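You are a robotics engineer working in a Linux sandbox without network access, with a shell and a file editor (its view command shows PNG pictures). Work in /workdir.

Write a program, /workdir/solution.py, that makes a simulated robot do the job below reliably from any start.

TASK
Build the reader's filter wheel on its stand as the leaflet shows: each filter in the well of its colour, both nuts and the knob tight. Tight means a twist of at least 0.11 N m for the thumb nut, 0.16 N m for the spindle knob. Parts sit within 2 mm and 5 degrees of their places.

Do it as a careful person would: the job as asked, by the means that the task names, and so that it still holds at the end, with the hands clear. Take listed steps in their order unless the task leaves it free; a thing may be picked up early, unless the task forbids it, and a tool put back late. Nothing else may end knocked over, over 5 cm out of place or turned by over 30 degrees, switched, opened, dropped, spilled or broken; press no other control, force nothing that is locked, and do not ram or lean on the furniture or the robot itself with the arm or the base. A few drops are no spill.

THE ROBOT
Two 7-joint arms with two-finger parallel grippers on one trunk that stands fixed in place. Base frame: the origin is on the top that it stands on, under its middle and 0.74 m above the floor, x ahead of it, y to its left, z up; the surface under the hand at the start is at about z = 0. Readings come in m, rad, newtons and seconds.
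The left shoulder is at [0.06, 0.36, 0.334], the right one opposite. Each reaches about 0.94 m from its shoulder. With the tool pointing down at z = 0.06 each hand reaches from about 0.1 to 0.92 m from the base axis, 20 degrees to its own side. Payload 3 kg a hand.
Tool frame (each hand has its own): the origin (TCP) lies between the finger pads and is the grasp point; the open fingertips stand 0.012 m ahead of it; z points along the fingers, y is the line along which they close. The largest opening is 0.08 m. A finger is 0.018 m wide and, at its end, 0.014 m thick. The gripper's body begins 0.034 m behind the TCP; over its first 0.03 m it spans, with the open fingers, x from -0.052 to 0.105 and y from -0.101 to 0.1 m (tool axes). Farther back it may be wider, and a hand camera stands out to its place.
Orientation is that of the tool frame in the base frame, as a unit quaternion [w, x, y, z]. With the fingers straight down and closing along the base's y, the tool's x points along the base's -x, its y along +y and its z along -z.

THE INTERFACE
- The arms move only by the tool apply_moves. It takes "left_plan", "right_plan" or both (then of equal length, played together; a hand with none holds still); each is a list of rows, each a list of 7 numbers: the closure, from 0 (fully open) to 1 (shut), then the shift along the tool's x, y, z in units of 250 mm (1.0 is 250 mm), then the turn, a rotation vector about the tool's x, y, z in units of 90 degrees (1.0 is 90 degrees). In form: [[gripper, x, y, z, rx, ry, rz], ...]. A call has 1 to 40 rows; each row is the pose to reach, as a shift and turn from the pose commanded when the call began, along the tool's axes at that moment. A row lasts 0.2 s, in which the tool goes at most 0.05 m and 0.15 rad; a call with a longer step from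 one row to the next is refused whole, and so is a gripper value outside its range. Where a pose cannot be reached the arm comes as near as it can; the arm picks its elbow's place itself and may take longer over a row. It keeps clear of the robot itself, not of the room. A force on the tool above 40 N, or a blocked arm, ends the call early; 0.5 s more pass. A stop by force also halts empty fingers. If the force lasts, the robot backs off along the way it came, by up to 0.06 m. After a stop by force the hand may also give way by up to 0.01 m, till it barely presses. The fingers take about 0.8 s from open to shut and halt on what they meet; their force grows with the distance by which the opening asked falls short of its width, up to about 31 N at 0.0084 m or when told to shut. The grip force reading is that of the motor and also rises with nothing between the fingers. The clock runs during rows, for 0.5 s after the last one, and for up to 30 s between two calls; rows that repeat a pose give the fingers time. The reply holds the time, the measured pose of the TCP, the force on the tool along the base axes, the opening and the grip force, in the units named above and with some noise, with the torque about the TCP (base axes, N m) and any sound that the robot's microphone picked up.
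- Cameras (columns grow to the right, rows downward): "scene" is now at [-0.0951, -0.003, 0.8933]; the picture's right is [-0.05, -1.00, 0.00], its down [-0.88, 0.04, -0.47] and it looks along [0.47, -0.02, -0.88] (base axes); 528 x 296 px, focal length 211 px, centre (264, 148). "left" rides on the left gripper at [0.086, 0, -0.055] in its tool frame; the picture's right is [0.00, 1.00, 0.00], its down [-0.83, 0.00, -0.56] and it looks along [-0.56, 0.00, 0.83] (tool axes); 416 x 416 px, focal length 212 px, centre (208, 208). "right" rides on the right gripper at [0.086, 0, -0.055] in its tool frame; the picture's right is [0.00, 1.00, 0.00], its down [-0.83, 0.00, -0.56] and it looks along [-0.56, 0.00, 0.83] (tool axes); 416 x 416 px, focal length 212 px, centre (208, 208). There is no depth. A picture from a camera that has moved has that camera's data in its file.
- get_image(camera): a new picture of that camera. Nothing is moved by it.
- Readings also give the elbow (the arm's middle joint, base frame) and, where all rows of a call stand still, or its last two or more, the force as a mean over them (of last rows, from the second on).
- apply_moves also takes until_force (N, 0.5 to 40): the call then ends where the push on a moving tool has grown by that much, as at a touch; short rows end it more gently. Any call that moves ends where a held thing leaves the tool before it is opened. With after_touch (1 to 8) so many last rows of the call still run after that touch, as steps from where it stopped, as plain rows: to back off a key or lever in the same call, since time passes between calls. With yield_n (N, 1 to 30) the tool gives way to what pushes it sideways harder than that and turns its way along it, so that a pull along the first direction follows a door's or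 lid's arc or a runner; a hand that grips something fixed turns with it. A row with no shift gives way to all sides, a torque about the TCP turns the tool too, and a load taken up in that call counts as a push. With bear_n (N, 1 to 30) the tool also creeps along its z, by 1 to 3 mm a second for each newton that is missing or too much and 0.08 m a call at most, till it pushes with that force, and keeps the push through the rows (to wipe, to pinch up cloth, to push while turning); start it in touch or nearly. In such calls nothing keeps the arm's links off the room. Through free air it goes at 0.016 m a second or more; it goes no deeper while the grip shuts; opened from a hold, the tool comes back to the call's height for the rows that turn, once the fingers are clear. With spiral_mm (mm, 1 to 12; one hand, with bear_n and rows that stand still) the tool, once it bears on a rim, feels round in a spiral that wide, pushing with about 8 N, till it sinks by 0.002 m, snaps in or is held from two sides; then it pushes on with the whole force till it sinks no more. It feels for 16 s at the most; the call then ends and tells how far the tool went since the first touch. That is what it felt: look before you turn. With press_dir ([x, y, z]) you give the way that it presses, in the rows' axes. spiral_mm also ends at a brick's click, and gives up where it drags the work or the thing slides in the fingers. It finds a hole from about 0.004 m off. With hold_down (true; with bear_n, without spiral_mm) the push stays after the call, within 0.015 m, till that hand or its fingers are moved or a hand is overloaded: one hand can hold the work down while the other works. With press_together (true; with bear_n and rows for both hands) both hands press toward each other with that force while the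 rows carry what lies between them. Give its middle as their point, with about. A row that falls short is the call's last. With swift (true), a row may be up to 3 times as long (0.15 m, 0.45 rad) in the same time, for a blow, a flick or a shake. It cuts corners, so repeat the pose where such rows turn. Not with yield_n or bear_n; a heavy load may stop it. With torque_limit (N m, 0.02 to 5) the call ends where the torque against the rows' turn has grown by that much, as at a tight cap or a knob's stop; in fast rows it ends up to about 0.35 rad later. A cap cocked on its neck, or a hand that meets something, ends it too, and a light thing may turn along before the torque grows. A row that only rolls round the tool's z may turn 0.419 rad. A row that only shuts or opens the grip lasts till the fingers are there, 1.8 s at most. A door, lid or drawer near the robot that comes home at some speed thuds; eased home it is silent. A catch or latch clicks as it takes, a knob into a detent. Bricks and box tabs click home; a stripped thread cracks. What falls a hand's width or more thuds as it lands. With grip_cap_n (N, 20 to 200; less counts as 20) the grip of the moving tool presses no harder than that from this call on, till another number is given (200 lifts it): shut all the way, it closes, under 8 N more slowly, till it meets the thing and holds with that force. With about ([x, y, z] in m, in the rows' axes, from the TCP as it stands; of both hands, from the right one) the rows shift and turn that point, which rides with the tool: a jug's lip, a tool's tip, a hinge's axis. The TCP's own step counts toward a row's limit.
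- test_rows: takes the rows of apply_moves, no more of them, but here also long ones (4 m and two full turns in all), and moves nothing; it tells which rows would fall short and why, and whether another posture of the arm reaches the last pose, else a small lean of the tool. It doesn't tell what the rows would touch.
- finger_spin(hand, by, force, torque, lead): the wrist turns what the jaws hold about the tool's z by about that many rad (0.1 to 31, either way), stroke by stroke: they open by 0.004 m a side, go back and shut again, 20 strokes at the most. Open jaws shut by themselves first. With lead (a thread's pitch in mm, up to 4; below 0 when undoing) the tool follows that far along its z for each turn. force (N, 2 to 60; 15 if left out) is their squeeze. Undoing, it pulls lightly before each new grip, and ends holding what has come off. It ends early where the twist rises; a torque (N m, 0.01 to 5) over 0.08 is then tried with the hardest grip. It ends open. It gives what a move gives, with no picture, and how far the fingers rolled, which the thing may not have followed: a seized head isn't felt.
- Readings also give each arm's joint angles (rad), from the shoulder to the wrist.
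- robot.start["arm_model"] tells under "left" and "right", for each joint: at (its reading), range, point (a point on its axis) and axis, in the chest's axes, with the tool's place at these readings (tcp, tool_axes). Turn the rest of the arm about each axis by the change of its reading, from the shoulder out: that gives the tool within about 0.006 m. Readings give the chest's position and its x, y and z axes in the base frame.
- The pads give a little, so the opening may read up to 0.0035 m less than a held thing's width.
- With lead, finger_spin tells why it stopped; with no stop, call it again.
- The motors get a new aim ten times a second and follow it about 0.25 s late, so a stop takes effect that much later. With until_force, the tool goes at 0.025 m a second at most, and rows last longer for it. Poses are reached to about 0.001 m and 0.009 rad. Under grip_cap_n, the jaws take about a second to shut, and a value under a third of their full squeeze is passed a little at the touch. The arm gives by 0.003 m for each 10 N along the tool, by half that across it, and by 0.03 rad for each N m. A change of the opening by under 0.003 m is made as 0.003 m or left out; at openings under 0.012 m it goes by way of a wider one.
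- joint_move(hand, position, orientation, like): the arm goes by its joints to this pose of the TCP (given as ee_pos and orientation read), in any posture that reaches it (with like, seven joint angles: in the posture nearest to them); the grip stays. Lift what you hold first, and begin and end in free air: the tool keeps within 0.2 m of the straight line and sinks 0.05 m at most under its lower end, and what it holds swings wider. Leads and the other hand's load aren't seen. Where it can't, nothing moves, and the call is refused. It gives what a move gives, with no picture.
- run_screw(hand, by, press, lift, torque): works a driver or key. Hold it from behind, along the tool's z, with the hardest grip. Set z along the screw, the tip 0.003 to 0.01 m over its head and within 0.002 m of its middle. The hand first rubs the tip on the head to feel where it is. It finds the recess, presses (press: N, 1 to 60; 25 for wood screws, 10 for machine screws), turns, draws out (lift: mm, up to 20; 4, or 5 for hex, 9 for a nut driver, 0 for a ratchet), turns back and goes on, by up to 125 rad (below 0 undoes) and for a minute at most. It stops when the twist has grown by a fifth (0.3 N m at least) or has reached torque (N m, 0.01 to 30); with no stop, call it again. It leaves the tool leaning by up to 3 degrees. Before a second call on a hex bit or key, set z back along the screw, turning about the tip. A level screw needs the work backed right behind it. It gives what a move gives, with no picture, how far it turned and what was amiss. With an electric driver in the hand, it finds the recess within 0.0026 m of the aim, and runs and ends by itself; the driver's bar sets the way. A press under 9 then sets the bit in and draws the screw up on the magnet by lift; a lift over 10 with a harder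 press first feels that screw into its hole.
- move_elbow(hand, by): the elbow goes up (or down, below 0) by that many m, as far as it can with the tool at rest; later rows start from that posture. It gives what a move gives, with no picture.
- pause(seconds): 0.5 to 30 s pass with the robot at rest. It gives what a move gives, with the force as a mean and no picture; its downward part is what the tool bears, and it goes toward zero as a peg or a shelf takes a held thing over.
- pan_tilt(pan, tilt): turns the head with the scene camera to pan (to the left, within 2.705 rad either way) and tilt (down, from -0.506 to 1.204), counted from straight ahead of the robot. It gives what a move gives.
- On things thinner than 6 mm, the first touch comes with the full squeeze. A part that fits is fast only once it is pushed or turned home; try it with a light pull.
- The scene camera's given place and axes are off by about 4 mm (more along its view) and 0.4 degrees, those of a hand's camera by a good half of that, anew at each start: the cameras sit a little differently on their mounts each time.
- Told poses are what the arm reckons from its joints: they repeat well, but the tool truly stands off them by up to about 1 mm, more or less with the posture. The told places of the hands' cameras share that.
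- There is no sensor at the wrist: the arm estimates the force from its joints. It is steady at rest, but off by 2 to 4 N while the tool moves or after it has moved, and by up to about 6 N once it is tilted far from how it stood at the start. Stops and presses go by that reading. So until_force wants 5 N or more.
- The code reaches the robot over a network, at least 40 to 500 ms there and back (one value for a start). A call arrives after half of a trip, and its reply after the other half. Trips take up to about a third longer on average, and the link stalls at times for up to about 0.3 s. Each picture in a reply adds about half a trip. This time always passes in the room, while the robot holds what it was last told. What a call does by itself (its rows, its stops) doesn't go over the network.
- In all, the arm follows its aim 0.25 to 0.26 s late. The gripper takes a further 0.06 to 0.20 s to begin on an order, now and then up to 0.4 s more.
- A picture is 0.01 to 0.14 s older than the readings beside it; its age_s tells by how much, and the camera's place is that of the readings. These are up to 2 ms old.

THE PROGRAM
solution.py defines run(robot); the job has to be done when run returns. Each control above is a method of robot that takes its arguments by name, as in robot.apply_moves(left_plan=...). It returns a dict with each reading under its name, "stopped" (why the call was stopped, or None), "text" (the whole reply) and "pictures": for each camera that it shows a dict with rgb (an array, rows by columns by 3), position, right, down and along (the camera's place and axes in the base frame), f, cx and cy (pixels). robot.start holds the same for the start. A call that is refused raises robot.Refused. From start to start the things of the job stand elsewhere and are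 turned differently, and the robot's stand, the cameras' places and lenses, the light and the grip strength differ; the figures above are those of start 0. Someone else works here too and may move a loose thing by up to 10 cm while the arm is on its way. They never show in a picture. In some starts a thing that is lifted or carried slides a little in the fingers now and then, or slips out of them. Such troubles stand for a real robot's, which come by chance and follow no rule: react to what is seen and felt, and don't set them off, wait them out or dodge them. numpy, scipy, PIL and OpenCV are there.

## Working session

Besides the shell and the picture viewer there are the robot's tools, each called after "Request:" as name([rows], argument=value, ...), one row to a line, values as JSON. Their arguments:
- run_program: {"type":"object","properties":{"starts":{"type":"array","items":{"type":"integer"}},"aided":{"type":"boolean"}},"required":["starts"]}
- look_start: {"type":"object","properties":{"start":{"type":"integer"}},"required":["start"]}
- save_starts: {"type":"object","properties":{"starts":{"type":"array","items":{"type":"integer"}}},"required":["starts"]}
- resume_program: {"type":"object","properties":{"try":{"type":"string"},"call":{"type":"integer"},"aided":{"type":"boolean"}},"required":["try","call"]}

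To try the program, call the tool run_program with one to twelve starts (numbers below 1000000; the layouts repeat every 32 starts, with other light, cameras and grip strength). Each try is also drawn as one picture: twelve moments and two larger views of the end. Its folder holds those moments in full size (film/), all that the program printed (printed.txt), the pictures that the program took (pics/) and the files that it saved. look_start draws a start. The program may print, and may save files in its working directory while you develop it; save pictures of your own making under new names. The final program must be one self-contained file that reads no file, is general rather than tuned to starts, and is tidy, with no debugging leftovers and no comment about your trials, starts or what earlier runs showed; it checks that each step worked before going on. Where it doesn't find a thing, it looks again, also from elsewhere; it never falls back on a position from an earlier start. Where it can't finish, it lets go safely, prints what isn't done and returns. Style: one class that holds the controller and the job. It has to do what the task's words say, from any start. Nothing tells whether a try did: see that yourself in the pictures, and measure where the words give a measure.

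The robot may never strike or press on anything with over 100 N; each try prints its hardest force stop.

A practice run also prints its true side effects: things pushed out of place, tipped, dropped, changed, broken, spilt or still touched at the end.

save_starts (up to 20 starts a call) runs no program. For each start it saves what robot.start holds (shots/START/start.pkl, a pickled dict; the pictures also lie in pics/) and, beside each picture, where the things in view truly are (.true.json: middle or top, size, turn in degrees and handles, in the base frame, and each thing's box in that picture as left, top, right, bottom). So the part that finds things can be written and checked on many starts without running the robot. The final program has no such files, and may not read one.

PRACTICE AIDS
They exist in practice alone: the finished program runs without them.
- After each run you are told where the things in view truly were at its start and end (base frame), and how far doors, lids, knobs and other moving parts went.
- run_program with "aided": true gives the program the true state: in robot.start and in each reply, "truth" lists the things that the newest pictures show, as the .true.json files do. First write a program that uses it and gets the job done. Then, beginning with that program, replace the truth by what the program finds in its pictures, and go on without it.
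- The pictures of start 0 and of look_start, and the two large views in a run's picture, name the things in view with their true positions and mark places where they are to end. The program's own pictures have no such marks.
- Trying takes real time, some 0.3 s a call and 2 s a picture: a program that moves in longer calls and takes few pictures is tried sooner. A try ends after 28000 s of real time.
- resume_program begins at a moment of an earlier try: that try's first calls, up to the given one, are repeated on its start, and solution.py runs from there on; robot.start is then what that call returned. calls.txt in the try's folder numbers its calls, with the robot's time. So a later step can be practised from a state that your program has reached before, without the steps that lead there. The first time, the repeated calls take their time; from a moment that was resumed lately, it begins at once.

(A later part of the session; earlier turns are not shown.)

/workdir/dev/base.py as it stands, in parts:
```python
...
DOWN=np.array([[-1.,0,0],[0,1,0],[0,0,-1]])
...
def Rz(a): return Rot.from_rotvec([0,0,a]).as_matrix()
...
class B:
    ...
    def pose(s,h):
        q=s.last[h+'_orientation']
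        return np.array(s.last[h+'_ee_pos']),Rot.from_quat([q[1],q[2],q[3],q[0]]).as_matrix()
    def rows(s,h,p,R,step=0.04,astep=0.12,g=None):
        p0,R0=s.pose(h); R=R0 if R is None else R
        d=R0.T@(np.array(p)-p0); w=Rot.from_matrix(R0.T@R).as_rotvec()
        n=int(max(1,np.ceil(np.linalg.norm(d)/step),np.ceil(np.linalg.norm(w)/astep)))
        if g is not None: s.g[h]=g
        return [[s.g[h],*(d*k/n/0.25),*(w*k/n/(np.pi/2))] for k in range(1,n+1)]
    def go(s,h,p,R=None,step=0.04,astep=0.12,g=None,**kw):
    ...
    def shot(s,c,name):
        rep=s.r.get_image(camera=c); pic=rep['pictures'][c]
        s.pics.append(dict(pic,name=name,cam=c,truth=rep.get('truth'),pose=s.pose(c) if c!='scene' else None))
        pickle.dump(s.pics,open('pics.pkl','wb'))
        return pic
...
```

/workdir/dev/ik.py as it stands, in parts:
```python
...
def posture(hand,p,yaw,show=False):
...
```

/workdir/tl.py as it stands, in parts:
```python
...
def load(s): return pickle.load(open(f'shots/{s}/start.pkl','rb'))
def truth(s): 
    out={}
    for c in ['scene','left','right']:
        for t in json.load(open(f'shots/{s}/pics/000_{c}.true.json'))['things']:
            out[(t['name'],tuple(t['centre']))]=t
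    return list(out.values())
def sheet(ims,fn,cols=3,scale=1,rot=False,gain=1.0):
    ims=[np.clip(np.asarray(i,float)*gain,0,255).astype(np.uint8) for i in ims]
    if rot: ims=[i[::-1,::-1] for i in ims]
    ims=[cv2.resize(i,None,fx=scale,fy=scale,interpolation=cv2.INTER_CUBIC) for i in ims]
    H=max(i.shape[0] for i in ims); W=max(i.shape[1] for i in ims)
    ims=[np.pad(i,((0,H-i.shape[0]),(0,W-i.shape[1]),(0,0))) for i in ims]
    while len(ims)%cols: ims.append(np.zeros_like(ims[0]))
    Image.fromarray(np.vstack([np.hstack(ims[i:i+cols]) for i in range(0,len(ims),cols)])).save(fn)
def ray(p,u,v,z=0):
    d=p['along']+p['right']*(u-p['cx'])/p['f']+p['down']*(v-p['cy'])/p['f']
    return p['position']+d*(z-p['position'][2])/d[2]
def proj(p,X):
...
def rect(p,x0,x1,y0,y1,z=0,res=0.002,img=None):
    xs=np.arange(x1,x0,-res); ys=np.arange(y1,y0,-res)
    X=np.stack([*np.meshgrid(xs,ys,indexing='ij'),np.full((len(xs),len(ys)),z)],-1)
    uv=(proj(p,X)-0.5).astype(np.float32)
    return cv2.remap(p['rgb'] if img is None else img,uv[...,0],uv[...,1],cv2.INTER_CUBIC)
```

View /workdir/v/a.png

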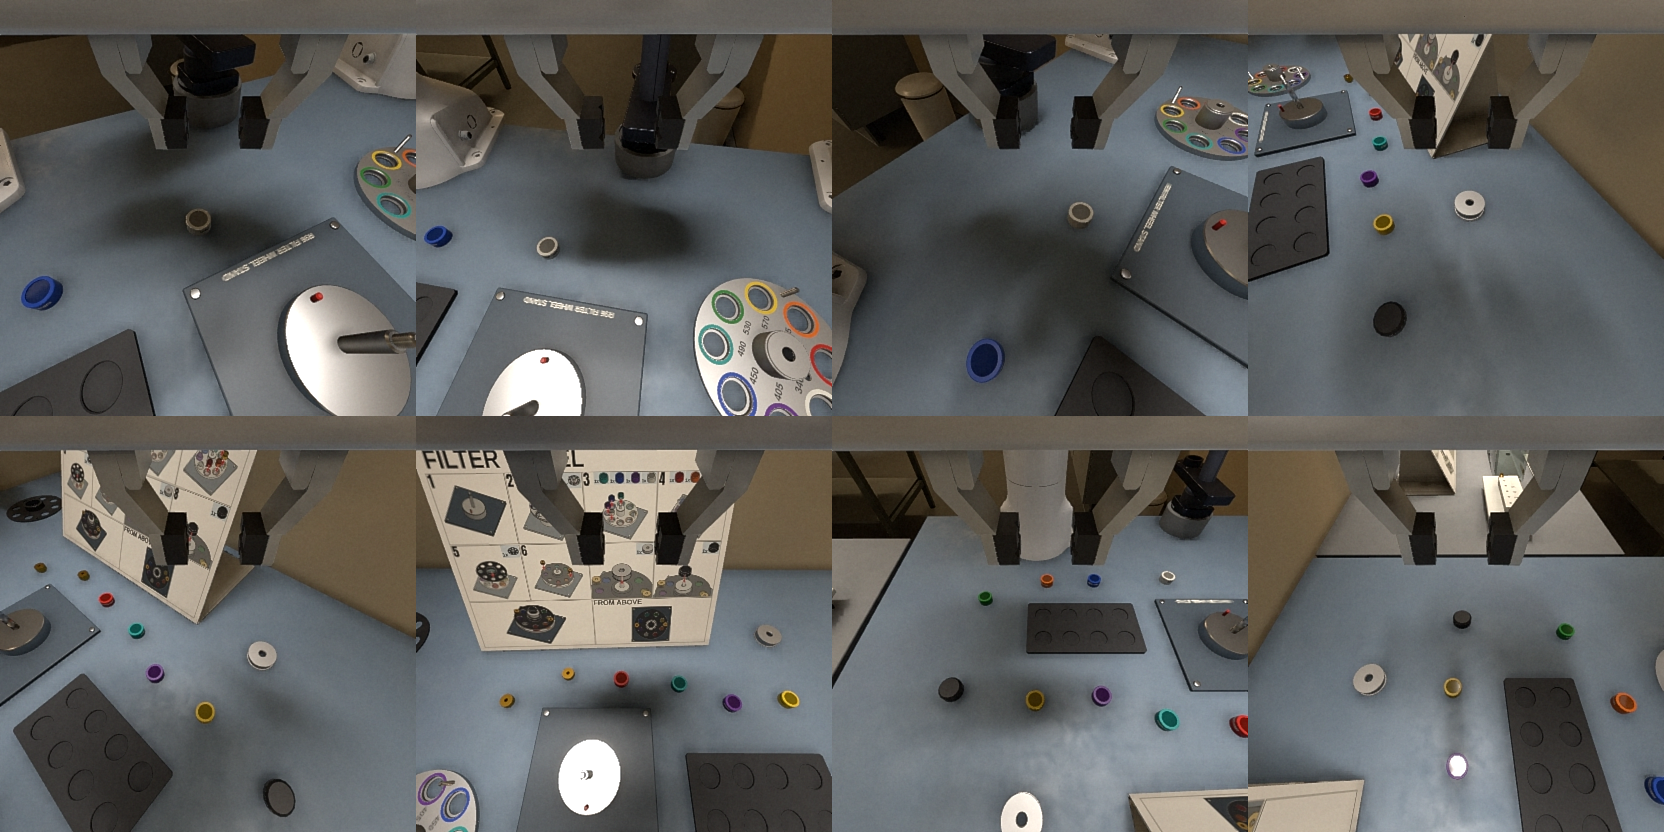

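View /workdir/v/b.png

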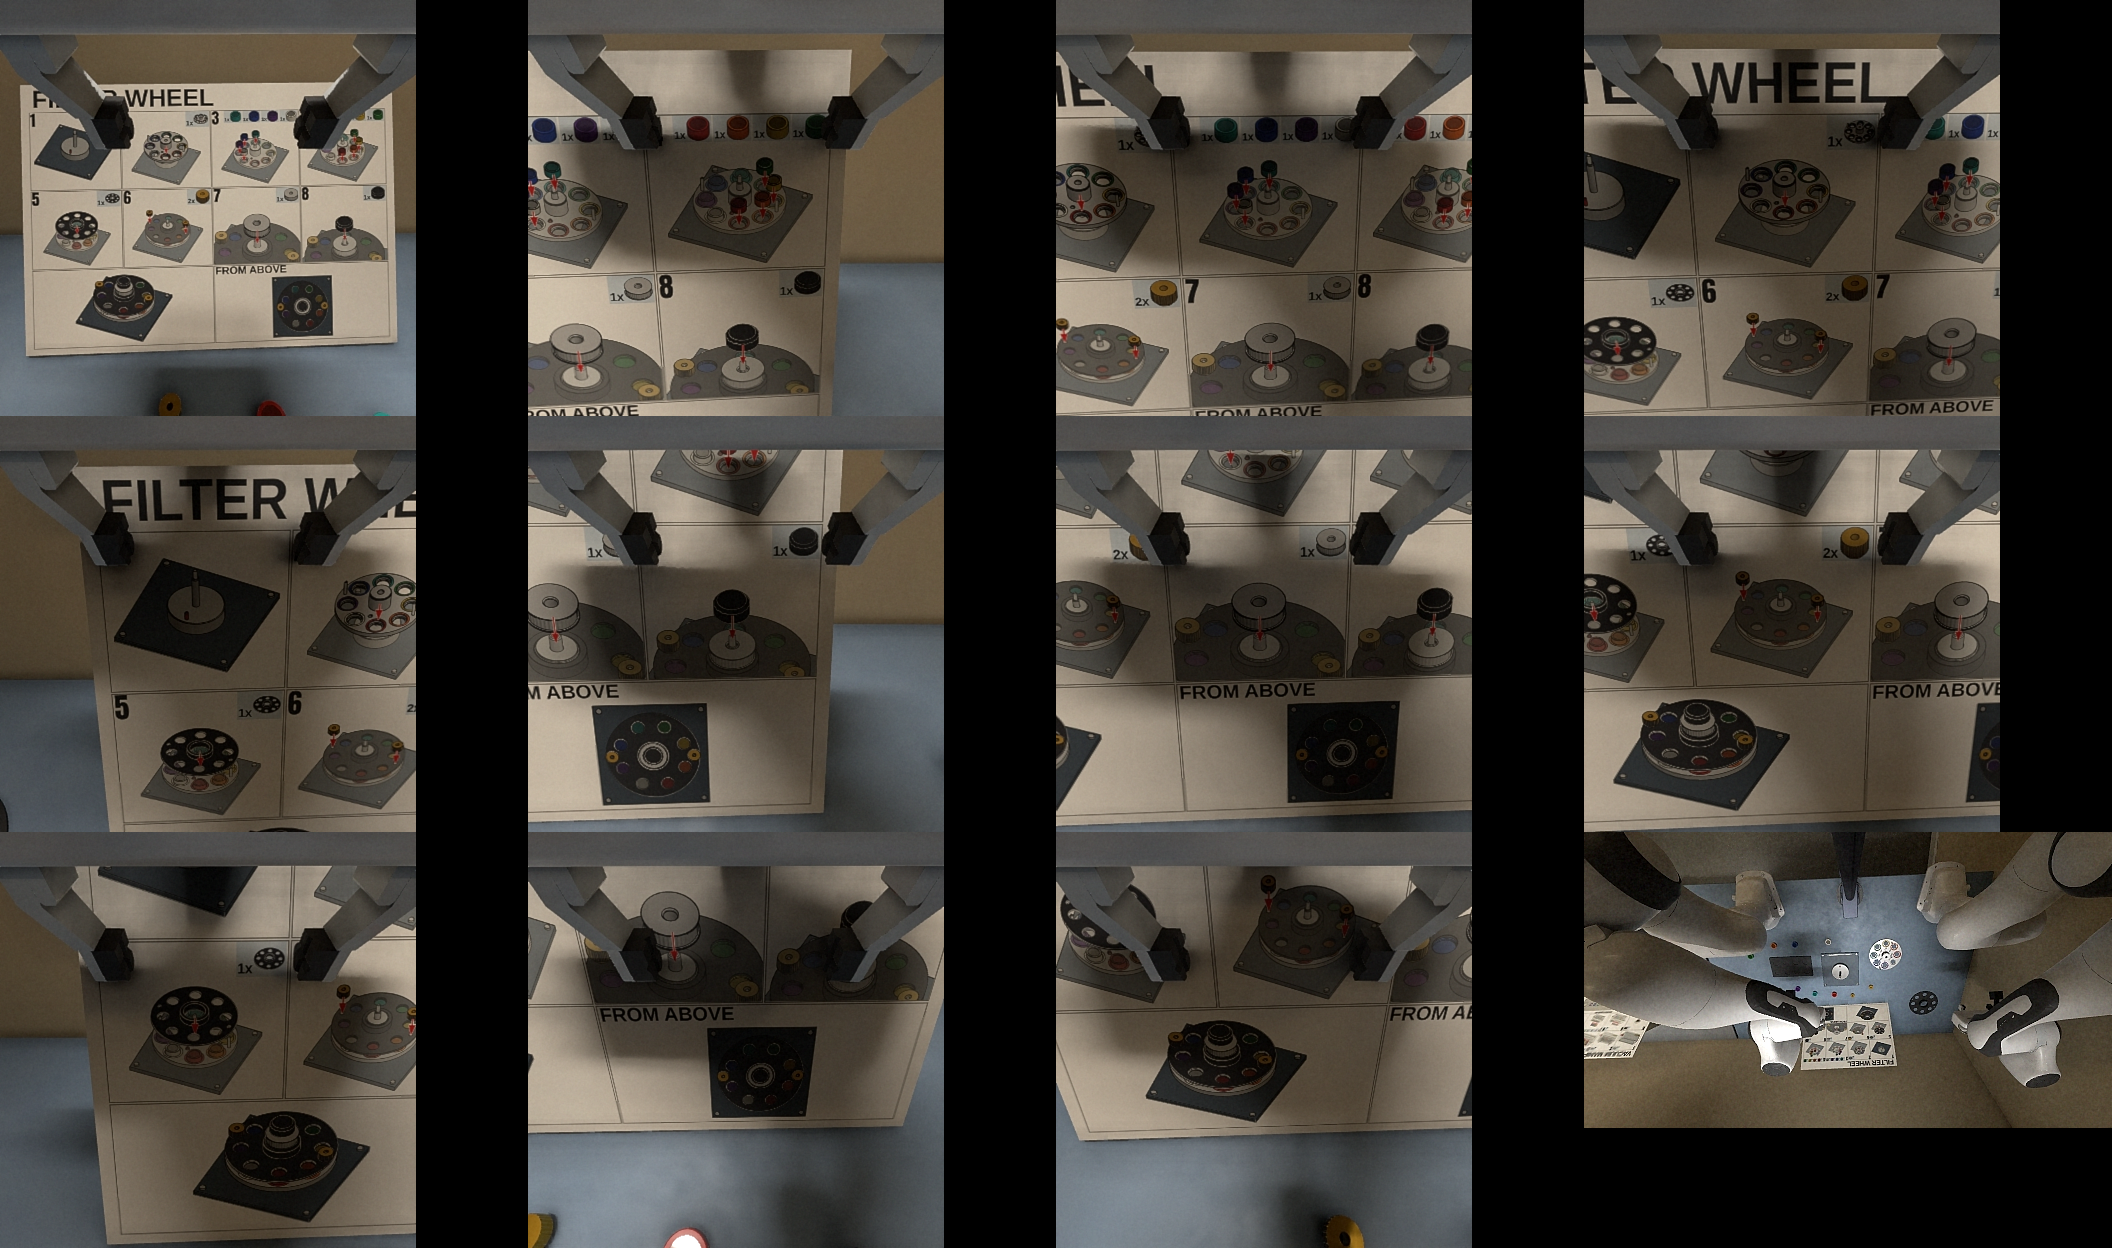

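```bash
cd /workdir; python3 - <<'E'
from tl import *
ims=[]
for s in range(16):
    S=load(s); p=S['pictures']['scene']
    im=rect(p,-0.1,0.8,-0.75,0.75,0.007,0.0035)
    im=np.clip(im*(110/np.median(im[80:200,130:300])),0,255).astype(np.uint8).copy()
    cv2.putText(im,str(s),(5,20),0,0.7,(255,255,0),2); ims.append(im)
    T=truth(s)
    print(s,[(t['name'][:9],*[int(round(c*1000)) for c in t['centre'][:2]]) + ((t['yaw'],) if t['name'] in('leaflet','filter holder') else ()) for t in T], np.round(S['left_ee_pos'],2),np.round(S['right_ee_pos'],2),np.round(p['position'],3), S['head pan, tilt'] if 'head pan, tilt' in S else '')
sheet(ims,'v/a.png',cols=4)
E
```

```text
0 [('filter wh', 262, 150), ('optical f', 191, -100), ('optical f', 423, -268), ('optical f', 198, -247), ('optical f', 453, -189), ('optical f', 244, -454), ('optical f', 429, -360), ('optical f', 199, -339), ('optical f', 461, -93), ('retaining', 535, 355), ('drive pul', 548, -372), ('thumb nut', 424, 87), ('thumb nut', 469, -3), ('spindle k', 414, -476), ('filter ho', 305, -280, -90.0), ('leaflet', 617, -42, -88.0)] [0.58 0.25 0.34] [ 0.48 -0.29  0.31] [-0.095 -0.003  0.893] [-0.045, 1.08]
1 [('filter wh', 218, 105), ('optical f', 213, -293), ('optical f', 394, -176), ('optical f', 188, -128), ('optical f', 349, -429), ('optical f', 502, -100), ('optical f', 493, -50), ('optical f', 225, -367), ('retaining', 438, 314), ('drive pul', 405, -504), ('thumb nut', 491, 1), ('thumb nut', 479, -291), ('spindle k', 419, -233), ('leaflet', 634, -55, -90.0)] [0.61 0.23 0.3 ] [ 0.6  -0.24  0.36] [-0.1   -0.009  0.888] [-0.143, 1.141]
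2 [('filter wh', 154, 204), ('optical f', 471, 125), ('optical f', 516, -251), ('optical f', 480, -7), ('optical f', 468, -226), ('retaining', 475, 414), ('drive pul', 162, -51), ('thumb nut', 484, -394), ('spindle k', 430, -169), ('leaflet', 626, 42, -90.0), ('filter ho', 305, -180, -90.0)] [0.62 0.22 0.29] [ 0.56 -0.22  0.28] [-0.1    0.015  0.89 ] [0.244, 1.129]
3 [('filter wh', 137, 195), ('optical f', 211, -29), ('optical f', 462, -125), ('optical f', 132, -164), ('optical f', 394, -317), ('optical f', 147, 19), ('optical f', 400, -126), ('optical f', 458, 22), ('optical f', 411, 210), ('retaining', 430, 456), ('drive pul', 214, -335), ('spindle k', 463, -301), ('leaflet', 615, 40, -90.0), ('filter ho', 305, -180, -90.0)] [0.49 0.27 0.31] [ 0.55 -0.11  0.28] [-0.101  0.012  0.889] [0.201, 1.143]
4 [('filter wh', 175, 114), ('optical f', 455, -184), ('optical f', 456, -291), ('optical f', 450, -372), ('optical f', 395, -311), ('optical f', 328, -482), ('optical f', 579, -406), ('optical f', 492, -133), ('retaining', 382, 345), ('drive pul', 180, -274), ('thumb nut', 283, -406), ('leaflet', 631, -47, -90.0), ('filter ho', 305, -280, -90.0)] [0.64 0.01 0.35] [ 0.4  -0.44  0.34] [-0.099  0.003  0.89 ] [0.056, 1.14]
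5 [('filter wh', 315, 283), ('optical f', 407, -162), ('optical f', 431, -287), ('optical f', 102, -131), ('optical f', 356, 162), ('optical f', 16, -122), ('optical f', 105, -234), ('optical f', 292, -251), ('optical f', 369, 33), ('retaining', 223, 555), ('drive pul', 365, -235), ('thumb nut', 368, -68), ('spindle k', 347, -118), ('leaflet', 534, 95, -90.0)] [0.46 0.49 0.34] [0.48 0.01 0.33] [-0.108  0.025  0.887] [0.45, 1.19]
6 [('filter wh', 143, 202), ('optical f', 357, -343), ('optical f', 219, -358), ('optical f', 353, -181), ('optical f', 379, 113), ('optical f', 441, -173), ('optical f', 94, -60), ('retaining', 426, 383), ('drive pul', 375, -244), ('thumb nut', 401, -113), ('spindle k', 439, -289), ('leaflet', 584, -5, -90.0), ('filter ho', 255, -230, -90.0)] [0.48 0.22 0.29] [ 0.48 -0.24  0.3 ] [-0.093  0.002  0.895] [0.033, 1.056]
7 [('filter wh', 228, 272), ('optical f', 495, -84), ('optical f', 496, 18), ('optical f', 487, 204), ('optical f', 476, -286), ('optical f', 376, -317), ('retaining', 504, 371), ('drive pul', 590, -248), ('thumb nut', 396, -75), ('spindle k', 476, -138), ('leaflet', 634, 45, -90.0), ('filter ho', 305, -180, -90.0)] [0.61 0.3  0.38] [ 0.48 -0.19  0.34] [-0.1    0.009  0.889] [0.147, 1.147]
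8 [('filter wh', 227, 296), ('optical f', 404, 186), ('optical f', 407, -109), ('optical f', 587, -223), ('optical f', 482, 87), ('optical f', 374, -58), ('retaining', 580, 398), ('drive pul', 437, -185), ('thumb nut', 473, -28), ('spindle k', 140, 9), ('leaflet', 634, 45, -90.0), ('filter ho', 305, -180, -90.0)] [0.47 0.25 0.36] [ 0.56 -0.16  0.27] [-0.096  0.     0.892] [0.002, 1.098]
9 [('filter wh', 225, 262), ('optical f', 428, -394), ('optical f', 480, 9), ('optical f', 398, -484), ('retaining', 437, 320), ('drive pul', 453, -80), ('thumb nut', 471, -208), ('spindle k', 494, -286), ('leaflet', 634, -55, -90.0)] [ 0.48 -0.02  0.38] [ 0.43 -0.54  0.36] [-0.099 -0.005  0.89 ] [-0.075, 1.129]
10 [('filter wh', 242, 275), ('optical f', 375, 169), ('optical f', 495, 118), ('retaining', 497, 404), ('drive pul', 479, -30), ('spindle k', 130, -107), ('leaflet', 634, 45, -90.0)] [0.53 0.36 0.33] [ 0.65 -0.14  0.31] [-0.098  0.002  0.89 ] [0.024, 1.129]
11 [('filter wh', 356, 250), ('optical f', 437, -20), ('retaining', 413, 439), ('drive pul', 568, -198), ('spindle k', 410, -356), ('leaflet', 595, 77, -84.0)] [0.44 0.28 0.33] [ 0.62 -0.25  0.34] [-0.098 -0.     0.891] [-0.003, 1.119]
12 [('filter wh', 277, 279), ('optical f', 417, -281), ('optical f', 451, -139), ('optical f', 406, -337), ('optical f', 158, -122), ('optical f', 192, 35), ('optical f', 399, -179), ('optical f', 134, -233), ('optical f', 394, -233), ('retaining', 487, 393), ('drive pul', 465, 57), ('thumb nut', 495, -3), ('spindle k', 511, -214), ('leaflet', 634, 45, -90.0), ('filter ho', 305, -180, -90.0)] [0.67 0.2  0.35] [ 0.55 -0.26  0.36] [-0.098  0.002  0.891] [0.035, 1.122]
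13 [('filter wh', 315, 145), ('optical f', 499, -198), ('optical f', 437, 41), ('optical f', 448, -238), ('optical f', 401, -310), ('optical f', 515, -303), ('optical f', 496, -26), ('retaining', 378, 369), ('thumb nut', 385, -210), ('thumb nut', 453, -107), ('spindle k', 463, -338), ('leaflet', 634, -55, -90.0), ('filter ho', 305, -280, -90.0)] [0.52 0.28 0.3 ] [ 0.48 -0.2   0.29] [-0.099 -0.012  0.891] [-0.185, 1.117]
14 [('filter wh', 157, 205), ('optical f', 132, 33), ('optical f', 466, -313), ('optical f', 164, -173), ('optical f', 437, -81), ('optical f', 559, -354), ('optical f', 188, 69), ('optical f', 527, -214), ('optical f', 437, -267), ('retaining', 317, 438), ('drive pul', 80, -50), ('spindle k', 465, -204), ('leaflet', 591, 93, -91.0), ('filter ho', 305, -180, -90.0)] [0.49 0.31 0.29] [ 0.59 -0.1   0.28] [-0.098  0.     0.891] [0.005, 1.121]
15 [('filter wh', 264, 213), ('optical f', 500, -310), ('optical f', 485, -79), ('optical f', 454, -1), ('optical f', 450, -174), ('retaining', 622, 299), ('drive pul', 127, -196), ('thumb nut', 443, -283), ('spindle k', 467, -229), ('leaflet', 634, -55, -90.0), ('filter ho', 305, -280, -90.0)] [0.6  0.17 0.35] [ 0.55 -0.29  0.3 ] [-0.096 -0.001  0.893] [-0.014, 1.091]
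```

View /workdir/v/a.png

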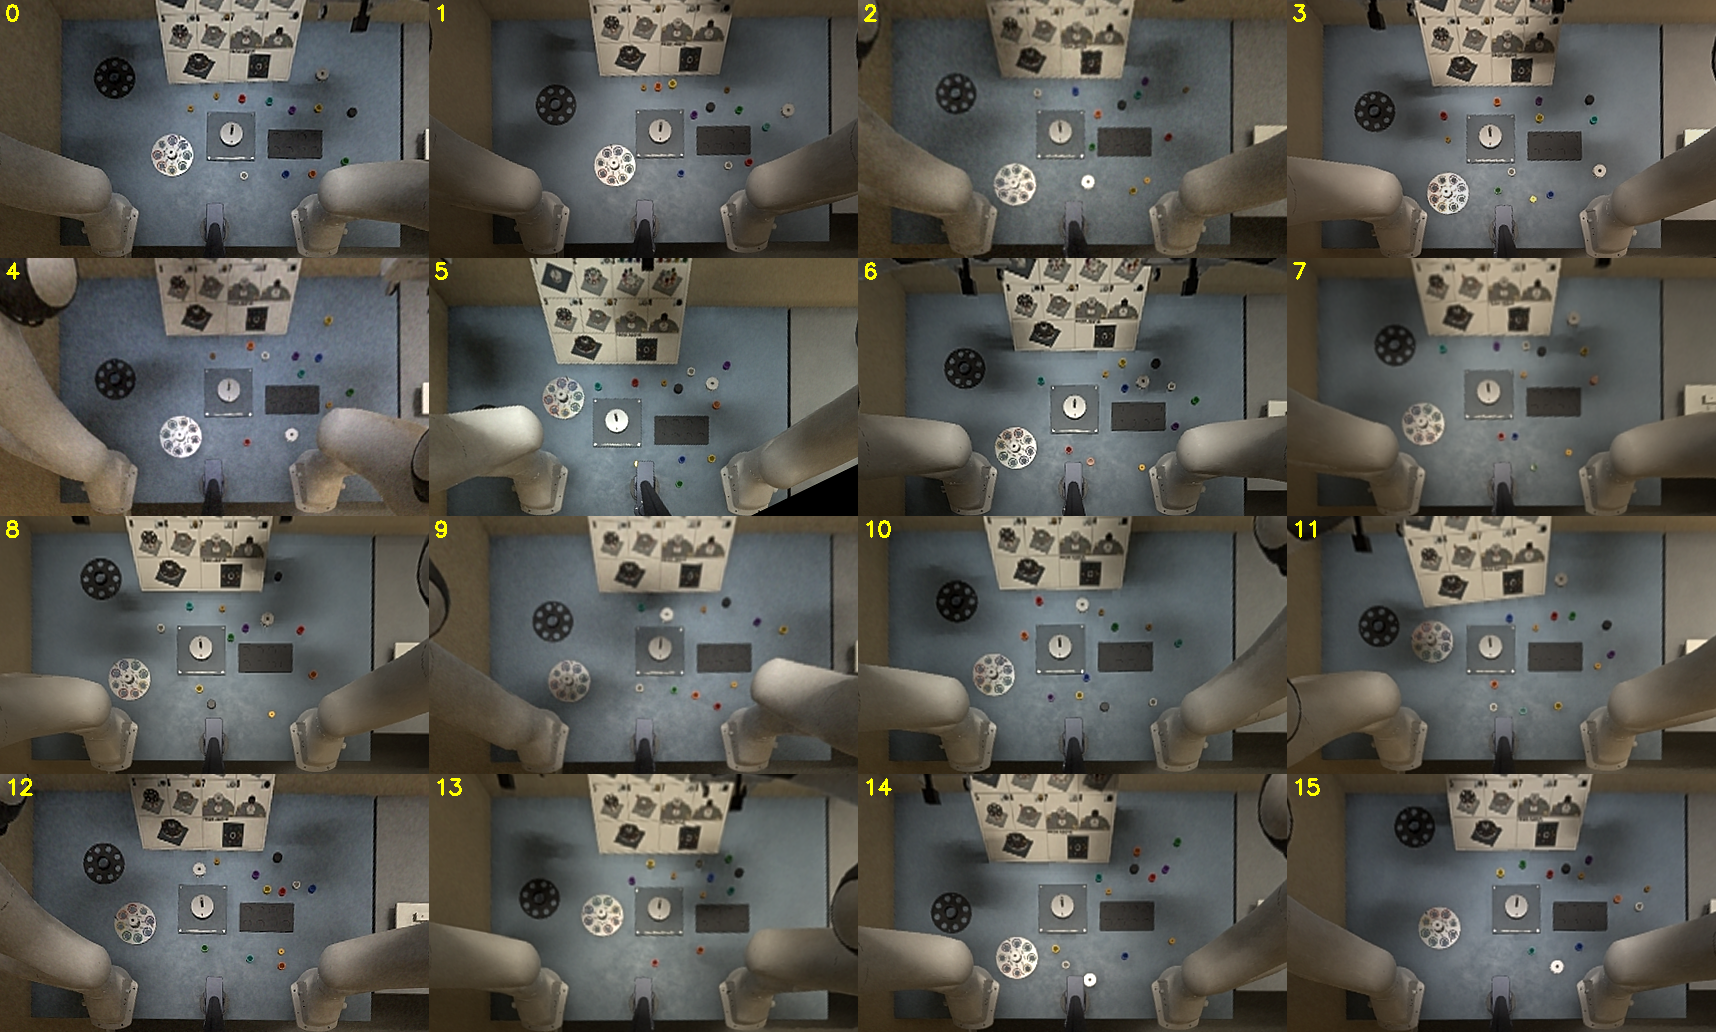

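```bash
cd /workdir; cat > dev/probe_common.py <<'E'
np.set_printoptions(precision=2,suppress=True,linewidth=170)
def quat(R):
    q=Rot.from_matrix(R).as_quat(); return [float(q[3]),*map(float,q[:3])]
def jm(b,h,p,yaw,q=None):
    p=np.array(p,float)
    if q is None: q=posture(h,p,yaw)[2]
    try: b.last=b.r.joint_move(hand=h,position=[float(x) for x in p],orientation=quat(Rz(yaw)@DOWN),like=[float(x) for x in q])
    except b.r.Refused as e: print('REFUSED',h,p,yaw,q,e); return False
    return True
def err(b,h,p,R):
    P,Q=b.pose(h); return np.r_[(P-p)*1000,Rot.from_matrix(Q@R.T).as_rotvec()*1000]
def play(b,h,rows,**kw):
    b.last=b.r.apply_moves(**{h+'_plan':[[float(x) for x in r] for r in rows]},**kw); return b.last
def grip(b,h,w,**kw):
    b.g[h]=1-w/0.08; play(b,h,[[b.g[h],0,0,0,0,0,0]]*2,**kw); print('   grip',w,b.last[h+'_grip_width'],b.last[h+'_gripper_force'])
def settle(b,h,p,R,n=3,up=0.006):
    for k in range(n+1):
        e=err(b,h,p,R); print('   settle',k,e)
        if k==n or (np.hypot(*e[:2])<0.15 and abs(e[3:]).max()<2): break
        r=np.array(b.rows(h,p,R)[-1])
        play(b,h,[r-np.r_[0,0,0,up*f/0.25,0,0,0] for f in (1,1,0.66,0.33,0)])
def say(b,h,s):
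    print(s,'t',b.last['t'],b.pose(h)[0]*1000,'F',b.last[h+'_force'],'T',b.last[h+'_wrist_torque'],'w',b.last[h+'_grip_width'],'|',b.last['stopped'])
def tr(b,h,names):
    rep=b.r.get_image(camera=h); pic=rep['pictures'][h]
    b.pics.append(dict(pic,name=str(names),cam=h,truth=rep.get('truth'),pose=b.pose(h))); pickle.dump(b.pics,open('pics.pkl','wb'))
    for t in rep.get('truth') or []:
        if any(n in t['name'] for n in names) and np.hypot(t['centre'][0]-b.pose(h)[0][0],t['centre'][1]-b.pose(h)[0][1])<0.1: print('     truth',t['name'],t['centre'],t['yaw'],t['tilt'])
S=np.array([0.3295,-0.055,0]); Z=np.array([0,0,1.])
E
cat > dev/p6.py <<'E'
def run(robot):
    b=B(robot); h='right'
    jm(b,'left',[0.48,0.36,0.32],0)
    W=np.array([0.262,0.150,0]); y0=-0.5; y1=y0+np.radians(113); R=Rz(y0)@DOWN
    jm(b,h,W+Z*0.14,y0); tr(b,h,['wheel'])
    b.go(h,W+Z*0.06,R,g=0.3); b.go(h,W+Z*0.030,R,step=0.01); settle(b,h,W+Z*0.030,R); tr(b,h,['wheel'])
    grip(b,h,0); say(b,h,'gripped'); tr(b,h,['wheel'])
    b.go(h,W+Z*0.145,R,step=0.02); say(b,h,'lifted'); tr(b,h,['wheel'])
    R=Rz(y1)@DOWN; jm(b,h,S+Z*0.145,y1); tr(b,h,['wheel'])
    b.go(h,S+Z*0.122,R,step=0.005); settle(b,h,S+Z*0.122,R); tr(b,h,['wheel'])
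    for z in (0.11,0.10,0.09,0.075,0.055):
        b.go(h,S+Z*z,R,step=0.002,until_force=8); say(b,h,'down')
        if b.last['stopped']: break
    print(b.last['text']); tr(b,h,['wheel'])
    play(b,h,[[1,0,0,0,0,0,0]]*5,bear_n=8); say(b,h,'bear'); print(b.last['text']); tr(b,h,['wheel'])
    if b.pose(h)[0][2]>0.061:
        play(b,h,[[1,0,0,0,0,0,0]]*2,bear_n=8,spiral_mm=3); say(b,h,'spiral'); print(b.last['text']); tr(b,h,['wheel'])
E
cat dev/base.py dev/ik.py dev/probe_common.py dev/p6.py > solution.py
```

```text
(no output)
```

Request:
run_program(starts=[0], aided=true)

```text
start 0: the program ran to its end; ended at 40 s after 28 calls; force stops 0; side effects: fw wheel is still touched; picture: runs/006_start0/film.png
truly, at the start (base frame, m): filter wheel middle [0.262, 0.15, 0.017], turned 157.0 degrees; optical filter middle [0.191, -0.1, 0.007], turned 121.0 degrees; optical filter middle [0.423, -0.268, 0.007], turned -132.0 degrees; optical filter middle [0.198, -0.247, 0.007], turned 71.0 degrees; optical filter middle [0.453, -0.189, 0.007], turned 47.0 degrees; optical filter middle [0.244, -0.454, 0.007], turned -144.0 degrees; optical filter middle [0.429, -0.36, 0.007], turned 171.0 degrees; optical filter middle [0.199, -0.339, 0.007], turned 50.0 degrees; optical filter middle [0.461, -0.093, 0.007], turned -24.0 degrees; retaining plate middle [0.535, 0.355, 0.008], turned 68.0 degrees; drive pulley middle [0.548, -0.372, 0.007], turned -92.0 degrees; thumb nut middle [0.424, 0.087, 0.007], turned -12.0 degrees; thumb nut middle [0.469, -0.003, 0.007], turned -77.0 degrees; spindle knob middle [0.414, -0.476, 0.01], turned -120.0 degrees; filter holder middle [0.305, -0.28, 0.004], turned -90.0 degrees; leaflet middle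 [0.617, -0.042, 0.133], turned -88.0 degrees
truly, at the end (base frame, m): filter wheel middle [0.33, -0.055, 0.045], turned -89.0 degrees; optical filter middle [0.191, -0.1, 0.007], turned 121.0 degrees; optical filter middle [0.198, -0.247, 0.007], turned 71.0 degrees; optical filter middle [0.244, -0.454, 0.007], turned -144.0 degrees; optical filter middle [0.199, -0.339, 0.007], turned 50.0 degrees; retaining plate middle [0.535, 0.355, 0.008], turned 68.0 degrees; thumb nut middle [0.424, 0.087, 0.007], turned -12.0 degrees; thumb nut middle [0.469, -0.003, 0.007], turned -77.0 degrees; spindle knob middle [0.414, -0.476, 0.01], turned -120.0 degrees; filter holder middle [0.305, -0.28, 0.004], turned -90.0 degrees; leaflet middle [0.617, -0.042, 0.133], turned -88.0 degrees
ged by as much as was asked; the commanded pose now lies on the row's line, as far along as the tool got
off right [ 0.33 -0.06  0.06] [0.   0.   0.01]
down t 37.9 [329.5 -54.9  61.6] F [0.2, 1.0, -2.8] T [-0.01, -0.22, -0.02] w 0.0356 | stopped in row 9 (right hand): the force on the tool changed by as much as was asked; the commanded pose now lies on the row's line, as far along as the tool got
t: 37.9
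left_ee_pos: [0.4802, 0.3597, 0.3196]
left_orientation: [0.002, 0.002, 1.0, -0.002]
left_force: [0.2, 2.1, 0.6]
left_wrist_torque: [-0.25, -0.03, -0.08]
left_grip_width: 0.0799
left_gripper_force: 0.1
left_joint angles: [0.005, -0.374, -0.005, 2.499, 0.002, 1.012, -0.003]
left_elbow: [0.0209, 0.3611, 0.6579]
right_ee_pos: [0.3295, -0.0549, 0.0616]
right_orientation: [-0.001, -0.67, 0.742, 0.0]
right_force: [0.2, 1.0, -2.8]
right_wrist_torque: [-0.01, -0.22, -0.02]
right_grip_width: 0.0356
right_gripper_force: 31.3
right_joint angles: [0.829, 0.225, 0.016, 2.684, -0.014, 0.236, -0.613]
right_elbow: [0.161, -0.2481, 0.624]
right joints allow a turn about the tool's z of: [3.491, -3.84]
chest position: [0.0002, -0.0002, 0.3342]
chest axes: [[1.0, 0.0, 0.0], [0.0, 1.0, 0.0], [0.0, 0.0, 1.0]]
head pan, tilt: [-0.045, 1.08]
stopped in row 9 (right hand): the force on the tool changed by as much as was asked; the commanded pose now lies on the row's line, as far along as the tool got
     truth filter wheel [0.33, -0.055, 0.049] -90.0 0
bear t 39.7 [329.6 -54.6  57.6] F [2.1, 1.9, 2.2] T [0.0, -0.14, -0.04] w 0.0356 | None
t: 39.7
left_ee_pos: [0.4802, 0.3597, 0.3196]
left_orientation: [0.002, 0.001, 1.0, -0.002]
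left_force: [0.2, 2.2, 0.6]
left_mean force: [0.2, 2.15, 0.61]
left_wrist_torque: [-0.26, -0.02, -0.08]
left_grip_width: 0.0799
left_gripper_force: 0.1
left_joint angles: [0.005, -0.374, -0.005, 2.499, 0.002, 1.012, -0.003]
left_elbow: [0.0209, 0.3611, 0.6579]
right_ee_pos: [0.3296, -0.0546, 0.0576]
right_orientation: [0.0, -0.67, 0.743, 0.0]
right_force: [2.1, 1.9, 2.2]
right_mean force: [2.14, 1.91, 0.69]
right_wrist_torque: [0.0, -0.14, -0.04]
right_grip_width: 0.0356
right_gripper_force: 30.4
right_joint angles: [0.831, 0.239, 0.014, 2.683, -0.016, 0.222, -0.609]
right_elbow: [0.1641, -0.245, 0.621]
right joints allow a turn about the tool's z of: [3.491, -3.84]
chest position: [0.0002, -0.0002, 0.3342]
chest axes: [[1.0, 0.0, 0.0], [0.0, 1.0, 0.0], [0.0, 0.0, 1.0]]
head pan, tilt: [-0.045, 1.08]
     truth filter wheel [0.33, -0.055, 0.045] -89.0 0
```

```bash
cd /workdir; grep -v -E "^(left_|right_|right j|chest|head|t:)" runs/006_start0/printed.txt | cut -c1-220; cat runs/006_start0/calls.txt | cut -c1-160
```

```text
     truth filter wheel [0.262, 0.15, 0.017] 157.0 0
   settle 0 [-0.7  -0.4   0.   -2.43 -1.44  0.83]
   settle 1 [ 0.4  -0.2  -0.2   0.04  8.25  0.83]
   settle 2 [ 0.    0.    0.3  -0.49 -1.94 -7.42]
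   settle 3 [ 0.    0.3  -0.1  -0.49 -1.94  0.83]
     truth filter wheel [0.262, 0.15, 0.017] 157.0 0
   grip 0 0.0356 31.0
gripped t 14.9 [262.1 149.8  29.7] F [1.5, -2.2, 3.6] T [-0.15, 0.33, -0.04] w 0.0356 | None
     truth filter wheel [0.262, 0.15, 0.017] 157.0 0
lifted t 16.9 [262.  149.3 144.9] F [-0.1, -0.3, -4.7] T [0.09, -0.01, -0.11] w 0.0356 | None
     truth filter wheel [0.262, 0.149, 0.132] 157.0 0
     truth filter wheel [0.33, -0.055, 0.133] -90.0 0
   settle 0 [-0.3  -0.7   0.    1.34 -1.48  9.46]
   settle 1 [-0.2   0.   -0.3   1.34 -1.48  0.99]
   settle 2 [ 0.5  -0.2   0.   -5.37  5.93 -3.32]
   settle 3 [ 0.1   0.8   0.1   2.68 -2.96  0.99]
     truth filter wheel [0.33, -0.054, 0.11] -90.0 0
down t 29.8 [329.4 -55.1 109.6] F [1.2, -0.4, -2.5] T [0.18, 0.13, -0.09] w 0.0356 | None
down t 31.4 [329.7 -55.  100.4] F [2.8, 1.9, -0.8] T [0.06, 0.04, -0.03] w 0.0356 | None
down t 33.2 [329.5 -55.1  89.8] F [0.8, 0.0, -3.0] T [0.11, 0.12, 0.0] w 0.0356 | None
down t 35.4 [329.5 -54.8  75.6] F [1.7, -0.6, -1.7] T [-0.02, -0.33, -0.04] w 0.0356 | None
STOP stopped in row 9 (right hand): the force on the tool changed by as much as was asked; the commanded pose now lies on the row's line, as far along as the tool got
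off right [ 0.33 -0.06  0.06] [0.   0.   0.01]
down t 37.9 [329.5 -54.9  61.6] F [0.2, 1.0, -2.8] T [-0.01, -0.22, -0.02] w 0.0356 | stopped in row 9 (right hand): the force on the tool changed by as much as was asked; the commanded pose now lies on the row's line, a
stopped in row 9 (right hand): the force on the tool changed by as much as was asked; the commanded pose now lies on the row's line, as far along as the tool got
     truth filter wheel [0.33, -0.055, 0.049] -90.0 0
bear t 39.7 [329.6 -54.6  57.6] F [2.1, 1.9, 2.2] T [0.0, -0.14, -0.04] w 0.0356 | None
     truth filter wheel [0.33, -0.055, 0.045] -89.0 0
1 2.1 s joint_move
2 5.1 s joint_move
3 5.2 s get_image
4 6.5 s apply_moves
5 7.9 s apply_moves
6 9.5 s apply_moves
7 11.2 s apply_moves
8 12.8 s apply_moves
9 12.9 s get_image
10 14.9 s apply_moves
11 15.0 s get_image
12 16.9 s apply_moves
13 17.0 s get_image
14 21.0 s joint_move
15 21.1 s get_image
16 22.8 s apply_moves
17 24.4 s apply_moves
18 26.0 s apply_moves
19 27.6 s apply_moves
20 27.7 s get_image
21 29.8 s apply_moves
22 31.4 s apply_moves
23 33.2 s apply_moves
24 35.4 s apply_moves
25 37.9 s apply_moves
26 38.0 s get_image
27 39.7 s apply_moves
28 39.8 s get_image
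```

```bash
cd /workdir; cat > dev/p7.py <<'E'
def pick(b,h,P,yaw,z,w):
    R=Rz(yaw)@DOWN; P=np.array([*P,0.])
    jm(b,h,P+Z*0.135,yaw); b.go(h,P+Z*0.05,R,g=1-w/0.08); b.go(h,P+Z*z,R,step=0.01); tr(b,h,['zz'])
    grip(b,h,0); say(b,h,'gripped'); tr(b,h,['zz']); b.go(h,P+Z*0.135,R,step=0.03)
def run(robot):
    b=B(robot); h='right'; b.g[h]=1
    grip(b,h,0.05); p,R=b.pose(h); b.go(h,p+Z*0.08,R); tr(b,h,['wheel'])
    for name,P,a,y0,off in (('teal',(0.453,-0.189),22.5,0,0),('violet',(0.423,-0.268),112.5,0,0.0007),('white',(0.191,-0.1),157.5,1.0,0.0012),('red',(0.461,-0.093),202.5,0,0),('yellow',(0.429,-0.36),292.5,0,0.002)):
        print('=====',name)
        pick(b,h,P,y0,0.0195,0.045)
        a=np.radians(a); T=S+0.052*np.array([np.cos(a),np.sin(a),0])+[off,0,0]
        yaw=a-np.radians(30)+np.pi/2; yaw=(yaw-0.5+np.pi/2)%np.pi-np.pi/2+0.5; R=Rz(yaw)@DOWN
        jm(b,h,T+Z*0.135,yaw); b.go(h,T+Z*0.075,R,step=0.02); tr(b,h,['filter']); b.go(h,T+Z*0.058,R,step=0.005); settle(b,h,T+Z*0.058,R,n=2,up=0.003); tr(b,h,['zz'])
        play(b,h,[[1,0,0,0,0,0,0]]*10,bear_n=6); say(b,h,'bear'); tr(b,h,['filter'])
        if b.pose(h)[0][2]>0.052:
            play(b,h,[[1,0,0,0,0,0,0]]*2,bear_n=8,spiral_mm=3); say(b,h,'spiral'); print(b.last['text'].split('head pan')[1]); tr(b,h,['filter'])
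        grip(b,h,0.029); p,R=b.pose(h); b.go(h,p+Z*0.02,R,step=0.005); b.go(h,p+Z*0.085,R); tr(b,h,['filter'])
E
cat dev/base.py dev/ik.py dev/probe_common.py dev/p7.py > solution.py
```

```text
(no output)
```

Request:
resume_program(try="runs/006_start0", call=28, aided=true)

```text
start 0: the program ran to its end; ended at 171 s after 107 calls; force stops 0; side effects: none; picture: runs/007_start0/film.png
truly, at the start (base frame, m): filter wheel middle [0.262, 0.15, 0.017], turned 157.0 degrees; optical filter middle [0.191, -0.1, 0.007], turned 121.0 degrees; optical filter middle [0.423, -0.268, 0.007], turned -132.0 degrees; optical filter middle [0.198, -0.247, 0.007], turned 71.0 degrees; optical filter middle [0.453, -0.189, 0.007], turned 47.0 degrees; optical filter middle [0.244, -0.454, 0.007], turned -144.0 degrees; optical filter middle [0.429, -0.36, 0.007], turned 171.0 degrees; optical filter middle [0.199, -0.339, 0.007], turned 50.0 degrees; optical filter middle [0.461, -0.093, 0.007], turned -24.0 degrees; retaining plate middle [0.535, 0.355, 0.008], turned 68.0 degrees; drive pulley middle [0.548, -0.372, 0.007], turned -92.0 degrees; thumb nut middle [0.424, 0.087, 0.007], turned -12.0 degrees; thumb nut middle [0.469, -0.003, 0.007], turned -77.0 degrees; spindle knob middle [0.414, -0.476, 0.01], turned -120.0 degrees; filter holder middle [0.305, -0.28, 0.004], turned -90.0 degrees; leaflet middle [0.617, -0.042, 0.133], turned -88.0 degrees
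truly, at the end (base frame, m): filter wheel middle [0.33, -0.055, 0.045], turned -91.0 degrees; optical filter middle [0.283, -0.034, 0.038], turned 99.0 degrees; optical filter middle [0.311, -0.007, 0.038], turned -140.0 degrees; optical filter middle [0.198, -0.247, 0.007], turned 71.0 degrees; optical filter middle [0.379, -0.037, 0.038], turned 129.0 degrees; optical filter middle [0.244, -0.454, 0.007], turned -144.0 degrees; optical filter middle [0.348, -0.104, 0.038], turned 164.0 degrees; optical filter middle [0.199, -0.339, 0.007], turned 50.0 degrees; optical filter middle [0.281, -0.074, 0.038], turned 58.0 degrees; retaining plate middle [0.535, 0.355, 0.008], turned 68.0 degrees; drive pulley middle [0.548, -0.372, 0.007], turned -92.0 degrees; thumb nut middle [0.424, 0.087, 0.007], turned -12.0 degrees; thumb nut middle [0.469, -0.003, 0.007], turned -77.0 degrees; spindle knob middle [0.414, -0.476, 0.01], turned -120.0 degrees; filter holder middle [0.305, -0.28, 0.004], turned -90.0 degrees; leaflet middle [0.617, -0.042, 0.133], turned -88.0 degrees
 4.91]
bear t 137.1 [281.5 -74.6  50.4] F [0.6, -1.8, 7.0] T [0.01, 0.31, -0.14] w 0.0238 | None
     truth filter wheel [0.33, -0.055, 0.045] -90.0 0
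     truth optical filter [0.283, -0.035, 0.038] 100.0 0
     truth optical filter [0.31, -0.007, 0.038] -139.0 0
     truth optical filter [0.282, -0.075, 0.038] 59.0 0
   grip 0.029 0.0288 0.1
off right [ 0.28 -0.07  0.07] [ 0. -0. -0.]
     truth filter wheel [0.33, -0.055, 0.045] -90.0 0
     truth optical filter [0.283, -0.035, 0.038] 100.0 0
     truth optical filter [0.31, -0.007, 0.038] -139.0 0
     truth optical filter [0.282, -0.075, 0.038] 59.0 0
===== yellow
   grip 0 0.0238 31.2
gripped t 147.8 [ 429.2 -359.7   19.6] F [-0.7, 0.3, 0.9] T [0.1, -0.13, -0.06] w 0.0238 | None
     truth filter wheel [0.33, -0.055, 0.045] -90.0 0
     truth optical filter [0.283, -0.035, 0.038] 100.0 0
     truth optical filter [0.379, -0.036, 0.038] 130.0 0
     truth optical filter [0.351, -0.103, 0.063] 162.0 0
     truth optical filter [0.282, -0.075, 0.038] 59.0 0
   settle 0 [ 0.5  -0.26  0.2   3.86 -2.26  0.82]
   settle 1 [-0.2   0.24  0.3  -6.12 -1.6   2.82]
   settle 2 [ 0.    0.34 -0.5  -3.47  8.24  0.82]
bear t 160.2 [ 351.3 -102.8   54.1] F [-2.6, -1.2, 4.0] T [0.19, -0.15, -0.15] w 0.0238 | None
     truth filter wheel [0.33, -0.055, 0.045] -90.0 0
     truth optical filter [0.282, -0.035, 0.038] 100.0 0
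     truth optical filter [0.378, -0.036, 0.038] 130.0 0
     truth optical filter [0.351, -0.103, 0.042] 163.0 1
     truth optical filter [0.282, -0.075, 0.038] 59.0 0
spiral t 167.2 [ 348.9 -104.2   50.1] F [2.6, 0.4, 1.2] T [0.07, 0.1, -0.08] w 0.0238 | stopped in row 2 (right hand): it sank and bears again, or is held from two sides; the commanded pose is now the measured one
, tilt: [-0.045, 1.08]
stopped in row 2 (right hand): it sank and bears again, or is held from two sides; the commanded pose is now the measured one
     truth filter wheel [0.33, -0.055, 0.045] -91.0 0
     truth optical filter [0.283, -0.034, 0.038] 99.0 0
     truth optical filter [0.379, -0.037, 0.038] 129.0 0
     truth optical filter [0.348, -0.104, 0.038] 164.0 1
     truth optical filter [0.281, -0.074, 0.038] 58.0 0
   grip 0.029 0.0286 0.0
     truth filter wheel [0.33, -0.055, 0.045] -91.0 0
     truth optical filter [0.283, -0.034, 0.038] 99.0 0
     truth optical filter [0.379, -0.037, 0.038] 129.0 0
     truth optical filter [0.348, -0.104, 0.038] 164.0 0
     truth optical filter [0.281, -0.074, 0.038] 58.0 0
```

```bash
cd /workdir; grep -v -E "^(left_|right_|right j|chest|head|t:|     truth)" runs/007_start0/printed.txt | cut -c1-220; python3 - <<'E'
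from tl import *
P=pickle.load(open('runs/007_start0/pics.pkl','rb')); print(len(P))
sheet([p['rgb'] for p in P[:7]+P[-7:-2]],'v/a.png',cols=4,scale=1.2,rot=True,gain=1.5)
E
```

```text
   grip 0.05 0.0497 0.0
off right [ 0.33 -0.05  0.14] [-0. -0. -0.]
===== teal
   grip 0 0.0238 31.0
gripped t 49.2 [ 452.7 -188.6   19.5] F [1.0, -0.4, 1.8] T [0.08, 0.08, -0.07] w 0.0238 | None
   settle 0 [-0.14 -0.8   0.1  -1.5  -1.32  2.09]
   settle 1 [-0.44  1.1  -0.2  -0.95  7.15  2.09]
   settle 2 [ 0.46 -0.4   0.3   8.47 -0.56  2.09]
bear t 61.9 [378.  -35.9  50.6] F [0.2, -0.2, 4.5] T [-0.04, 0.12, -0.01] w 0.0238 | None
   grip 0.029 0.0286 0.1
===== violet
   grip 0 0.0232 30.8
gripped t 72.8 [ 422.5 -268.    20.1] F [-0.9, 0.9, 1.5] T [0.07, -0.04, -0.09] w 0.0232 | None
   settle 0 [-0.   -0.74  0.2  -0.13 -2.    2.82]
   settle 1 [-0.2   0.66  0.2  -0.13 -2.    2.82]
   settle 2 [-0.1  -0.34 -0.2   0.26  3.99 -1.17]
bear t 85.5 [310.8  -7.   51.2] F [0.2, 2.6, 3.6] T [-0.08, 0.03, -0.02] w 0.0232 | None
   grip 0.029 0.0293 0.1
===== white
REFUSED right [ 0.19 -0.1   0.14] 1.0 [ 2.21 -1.47 -1.52  2.93 -1.5   1.48  1.  ] it found no way there; nothing moved
   grip 0 0.0238 30.7
gripped t 95.3 [ 191.1 -100.6   19.3] F [1.9, 0.1, 1.1] T [-0.02, 0.16, -0.05] w 0.0238 | None
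   settle 0 [ 0.04  0.3  -0.1  -1.89 -0.64  3.55]
   settle 1 [ 0.14  0.2   0.3  -1.89 -0.64 -5.31]
   settle 2 [-0.06  0.   -0.1  -2.54  1.25  3.55]
bear t 109.5 [282.3 -34.6  52.2] F [-2.1, -0.4, 5.6] T [-0.16, -0.04, -0.05] w 0.0238 | None
spiral t 114.6 [282.1 -35.3  52.2] F [-1.1, -0.5, 0.8] T [0.13, 0.01, -0.06] w 0.0238 | stopped in row 2 (right hand): it sank and bears again, or is held from two sides; the commanded pose is now the measured one
, tilt: [-0.045, 1.08]
stopped in row 2 (right hand): it sank and bears again, or is held from two sides; the commanded pose is now the measured one
   grip 0.029 0.0288 0.2
===== red
   grip 0 0.0238 31.5
gripped t 124.3 [460.3 -92.9  19.6] F [1.1, -0.7, 2.6] T [0.1, 0.23, -0.09] w 0.0238 | None
   settle 0 [-0.56  0.7   0.5   4.7   6.78  4.91]
   settle 1 [ 0.24 -0.4   0.4  -4.33 -1.13 -3.55]
   settle 2 [-0.36  0.2  -0.2  -4.33 -1.13  4.91]
bear t 137.1 [281.5 -74.6  50.4] F [0.6, -1.8, 7.0] T [0.01, 0.31, -0.14] w 0.0238 | None
   grip 0.029 0.0288 0.1
off right [ 0.28 -0.07  0.07] [ 0. -0. -0.]
===== yellow
   grip 0 0.0238 31.2
gripped t 147.8 [ 429.2 -359.7   19.6] F [-0.7, 0.3, 0.9] T [0.1, -0.13, -0.06] w 0.0238 | None
   settle 0 [ 0.5  -0.26  0.2   3.86 -2.26  0.82]
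   settle 1 [-0.2   0.24  0.3  -6.12 -1.6   2.82]
   settle 2 [ 0.    0.34 -0.5  -3.47  8.24  0.82]
bear t 160.2 [ 351.3 -102.8   54.1] F [-2.6, -1.2, 4.0] T [0.19, -0.15, -0.15] w 0.0238 | None
spiral t 167.2 [ 348.9 -104.2   50.1] F [2.6, 0.4, 1.2] T [0.07, 0.1, -0.08] w 0.0238 | stopped in row 2 (right hand): it sank and bears again, or is held from two sides; the commanded pose is now the measured one
, tilt: [-0.045, 1.08]
stopped in row 2 (right hand): it sank and bears again, or is held from two sides; the commanded pose is now the measured one
   grip 0.029 0.0286 0.0
33
```

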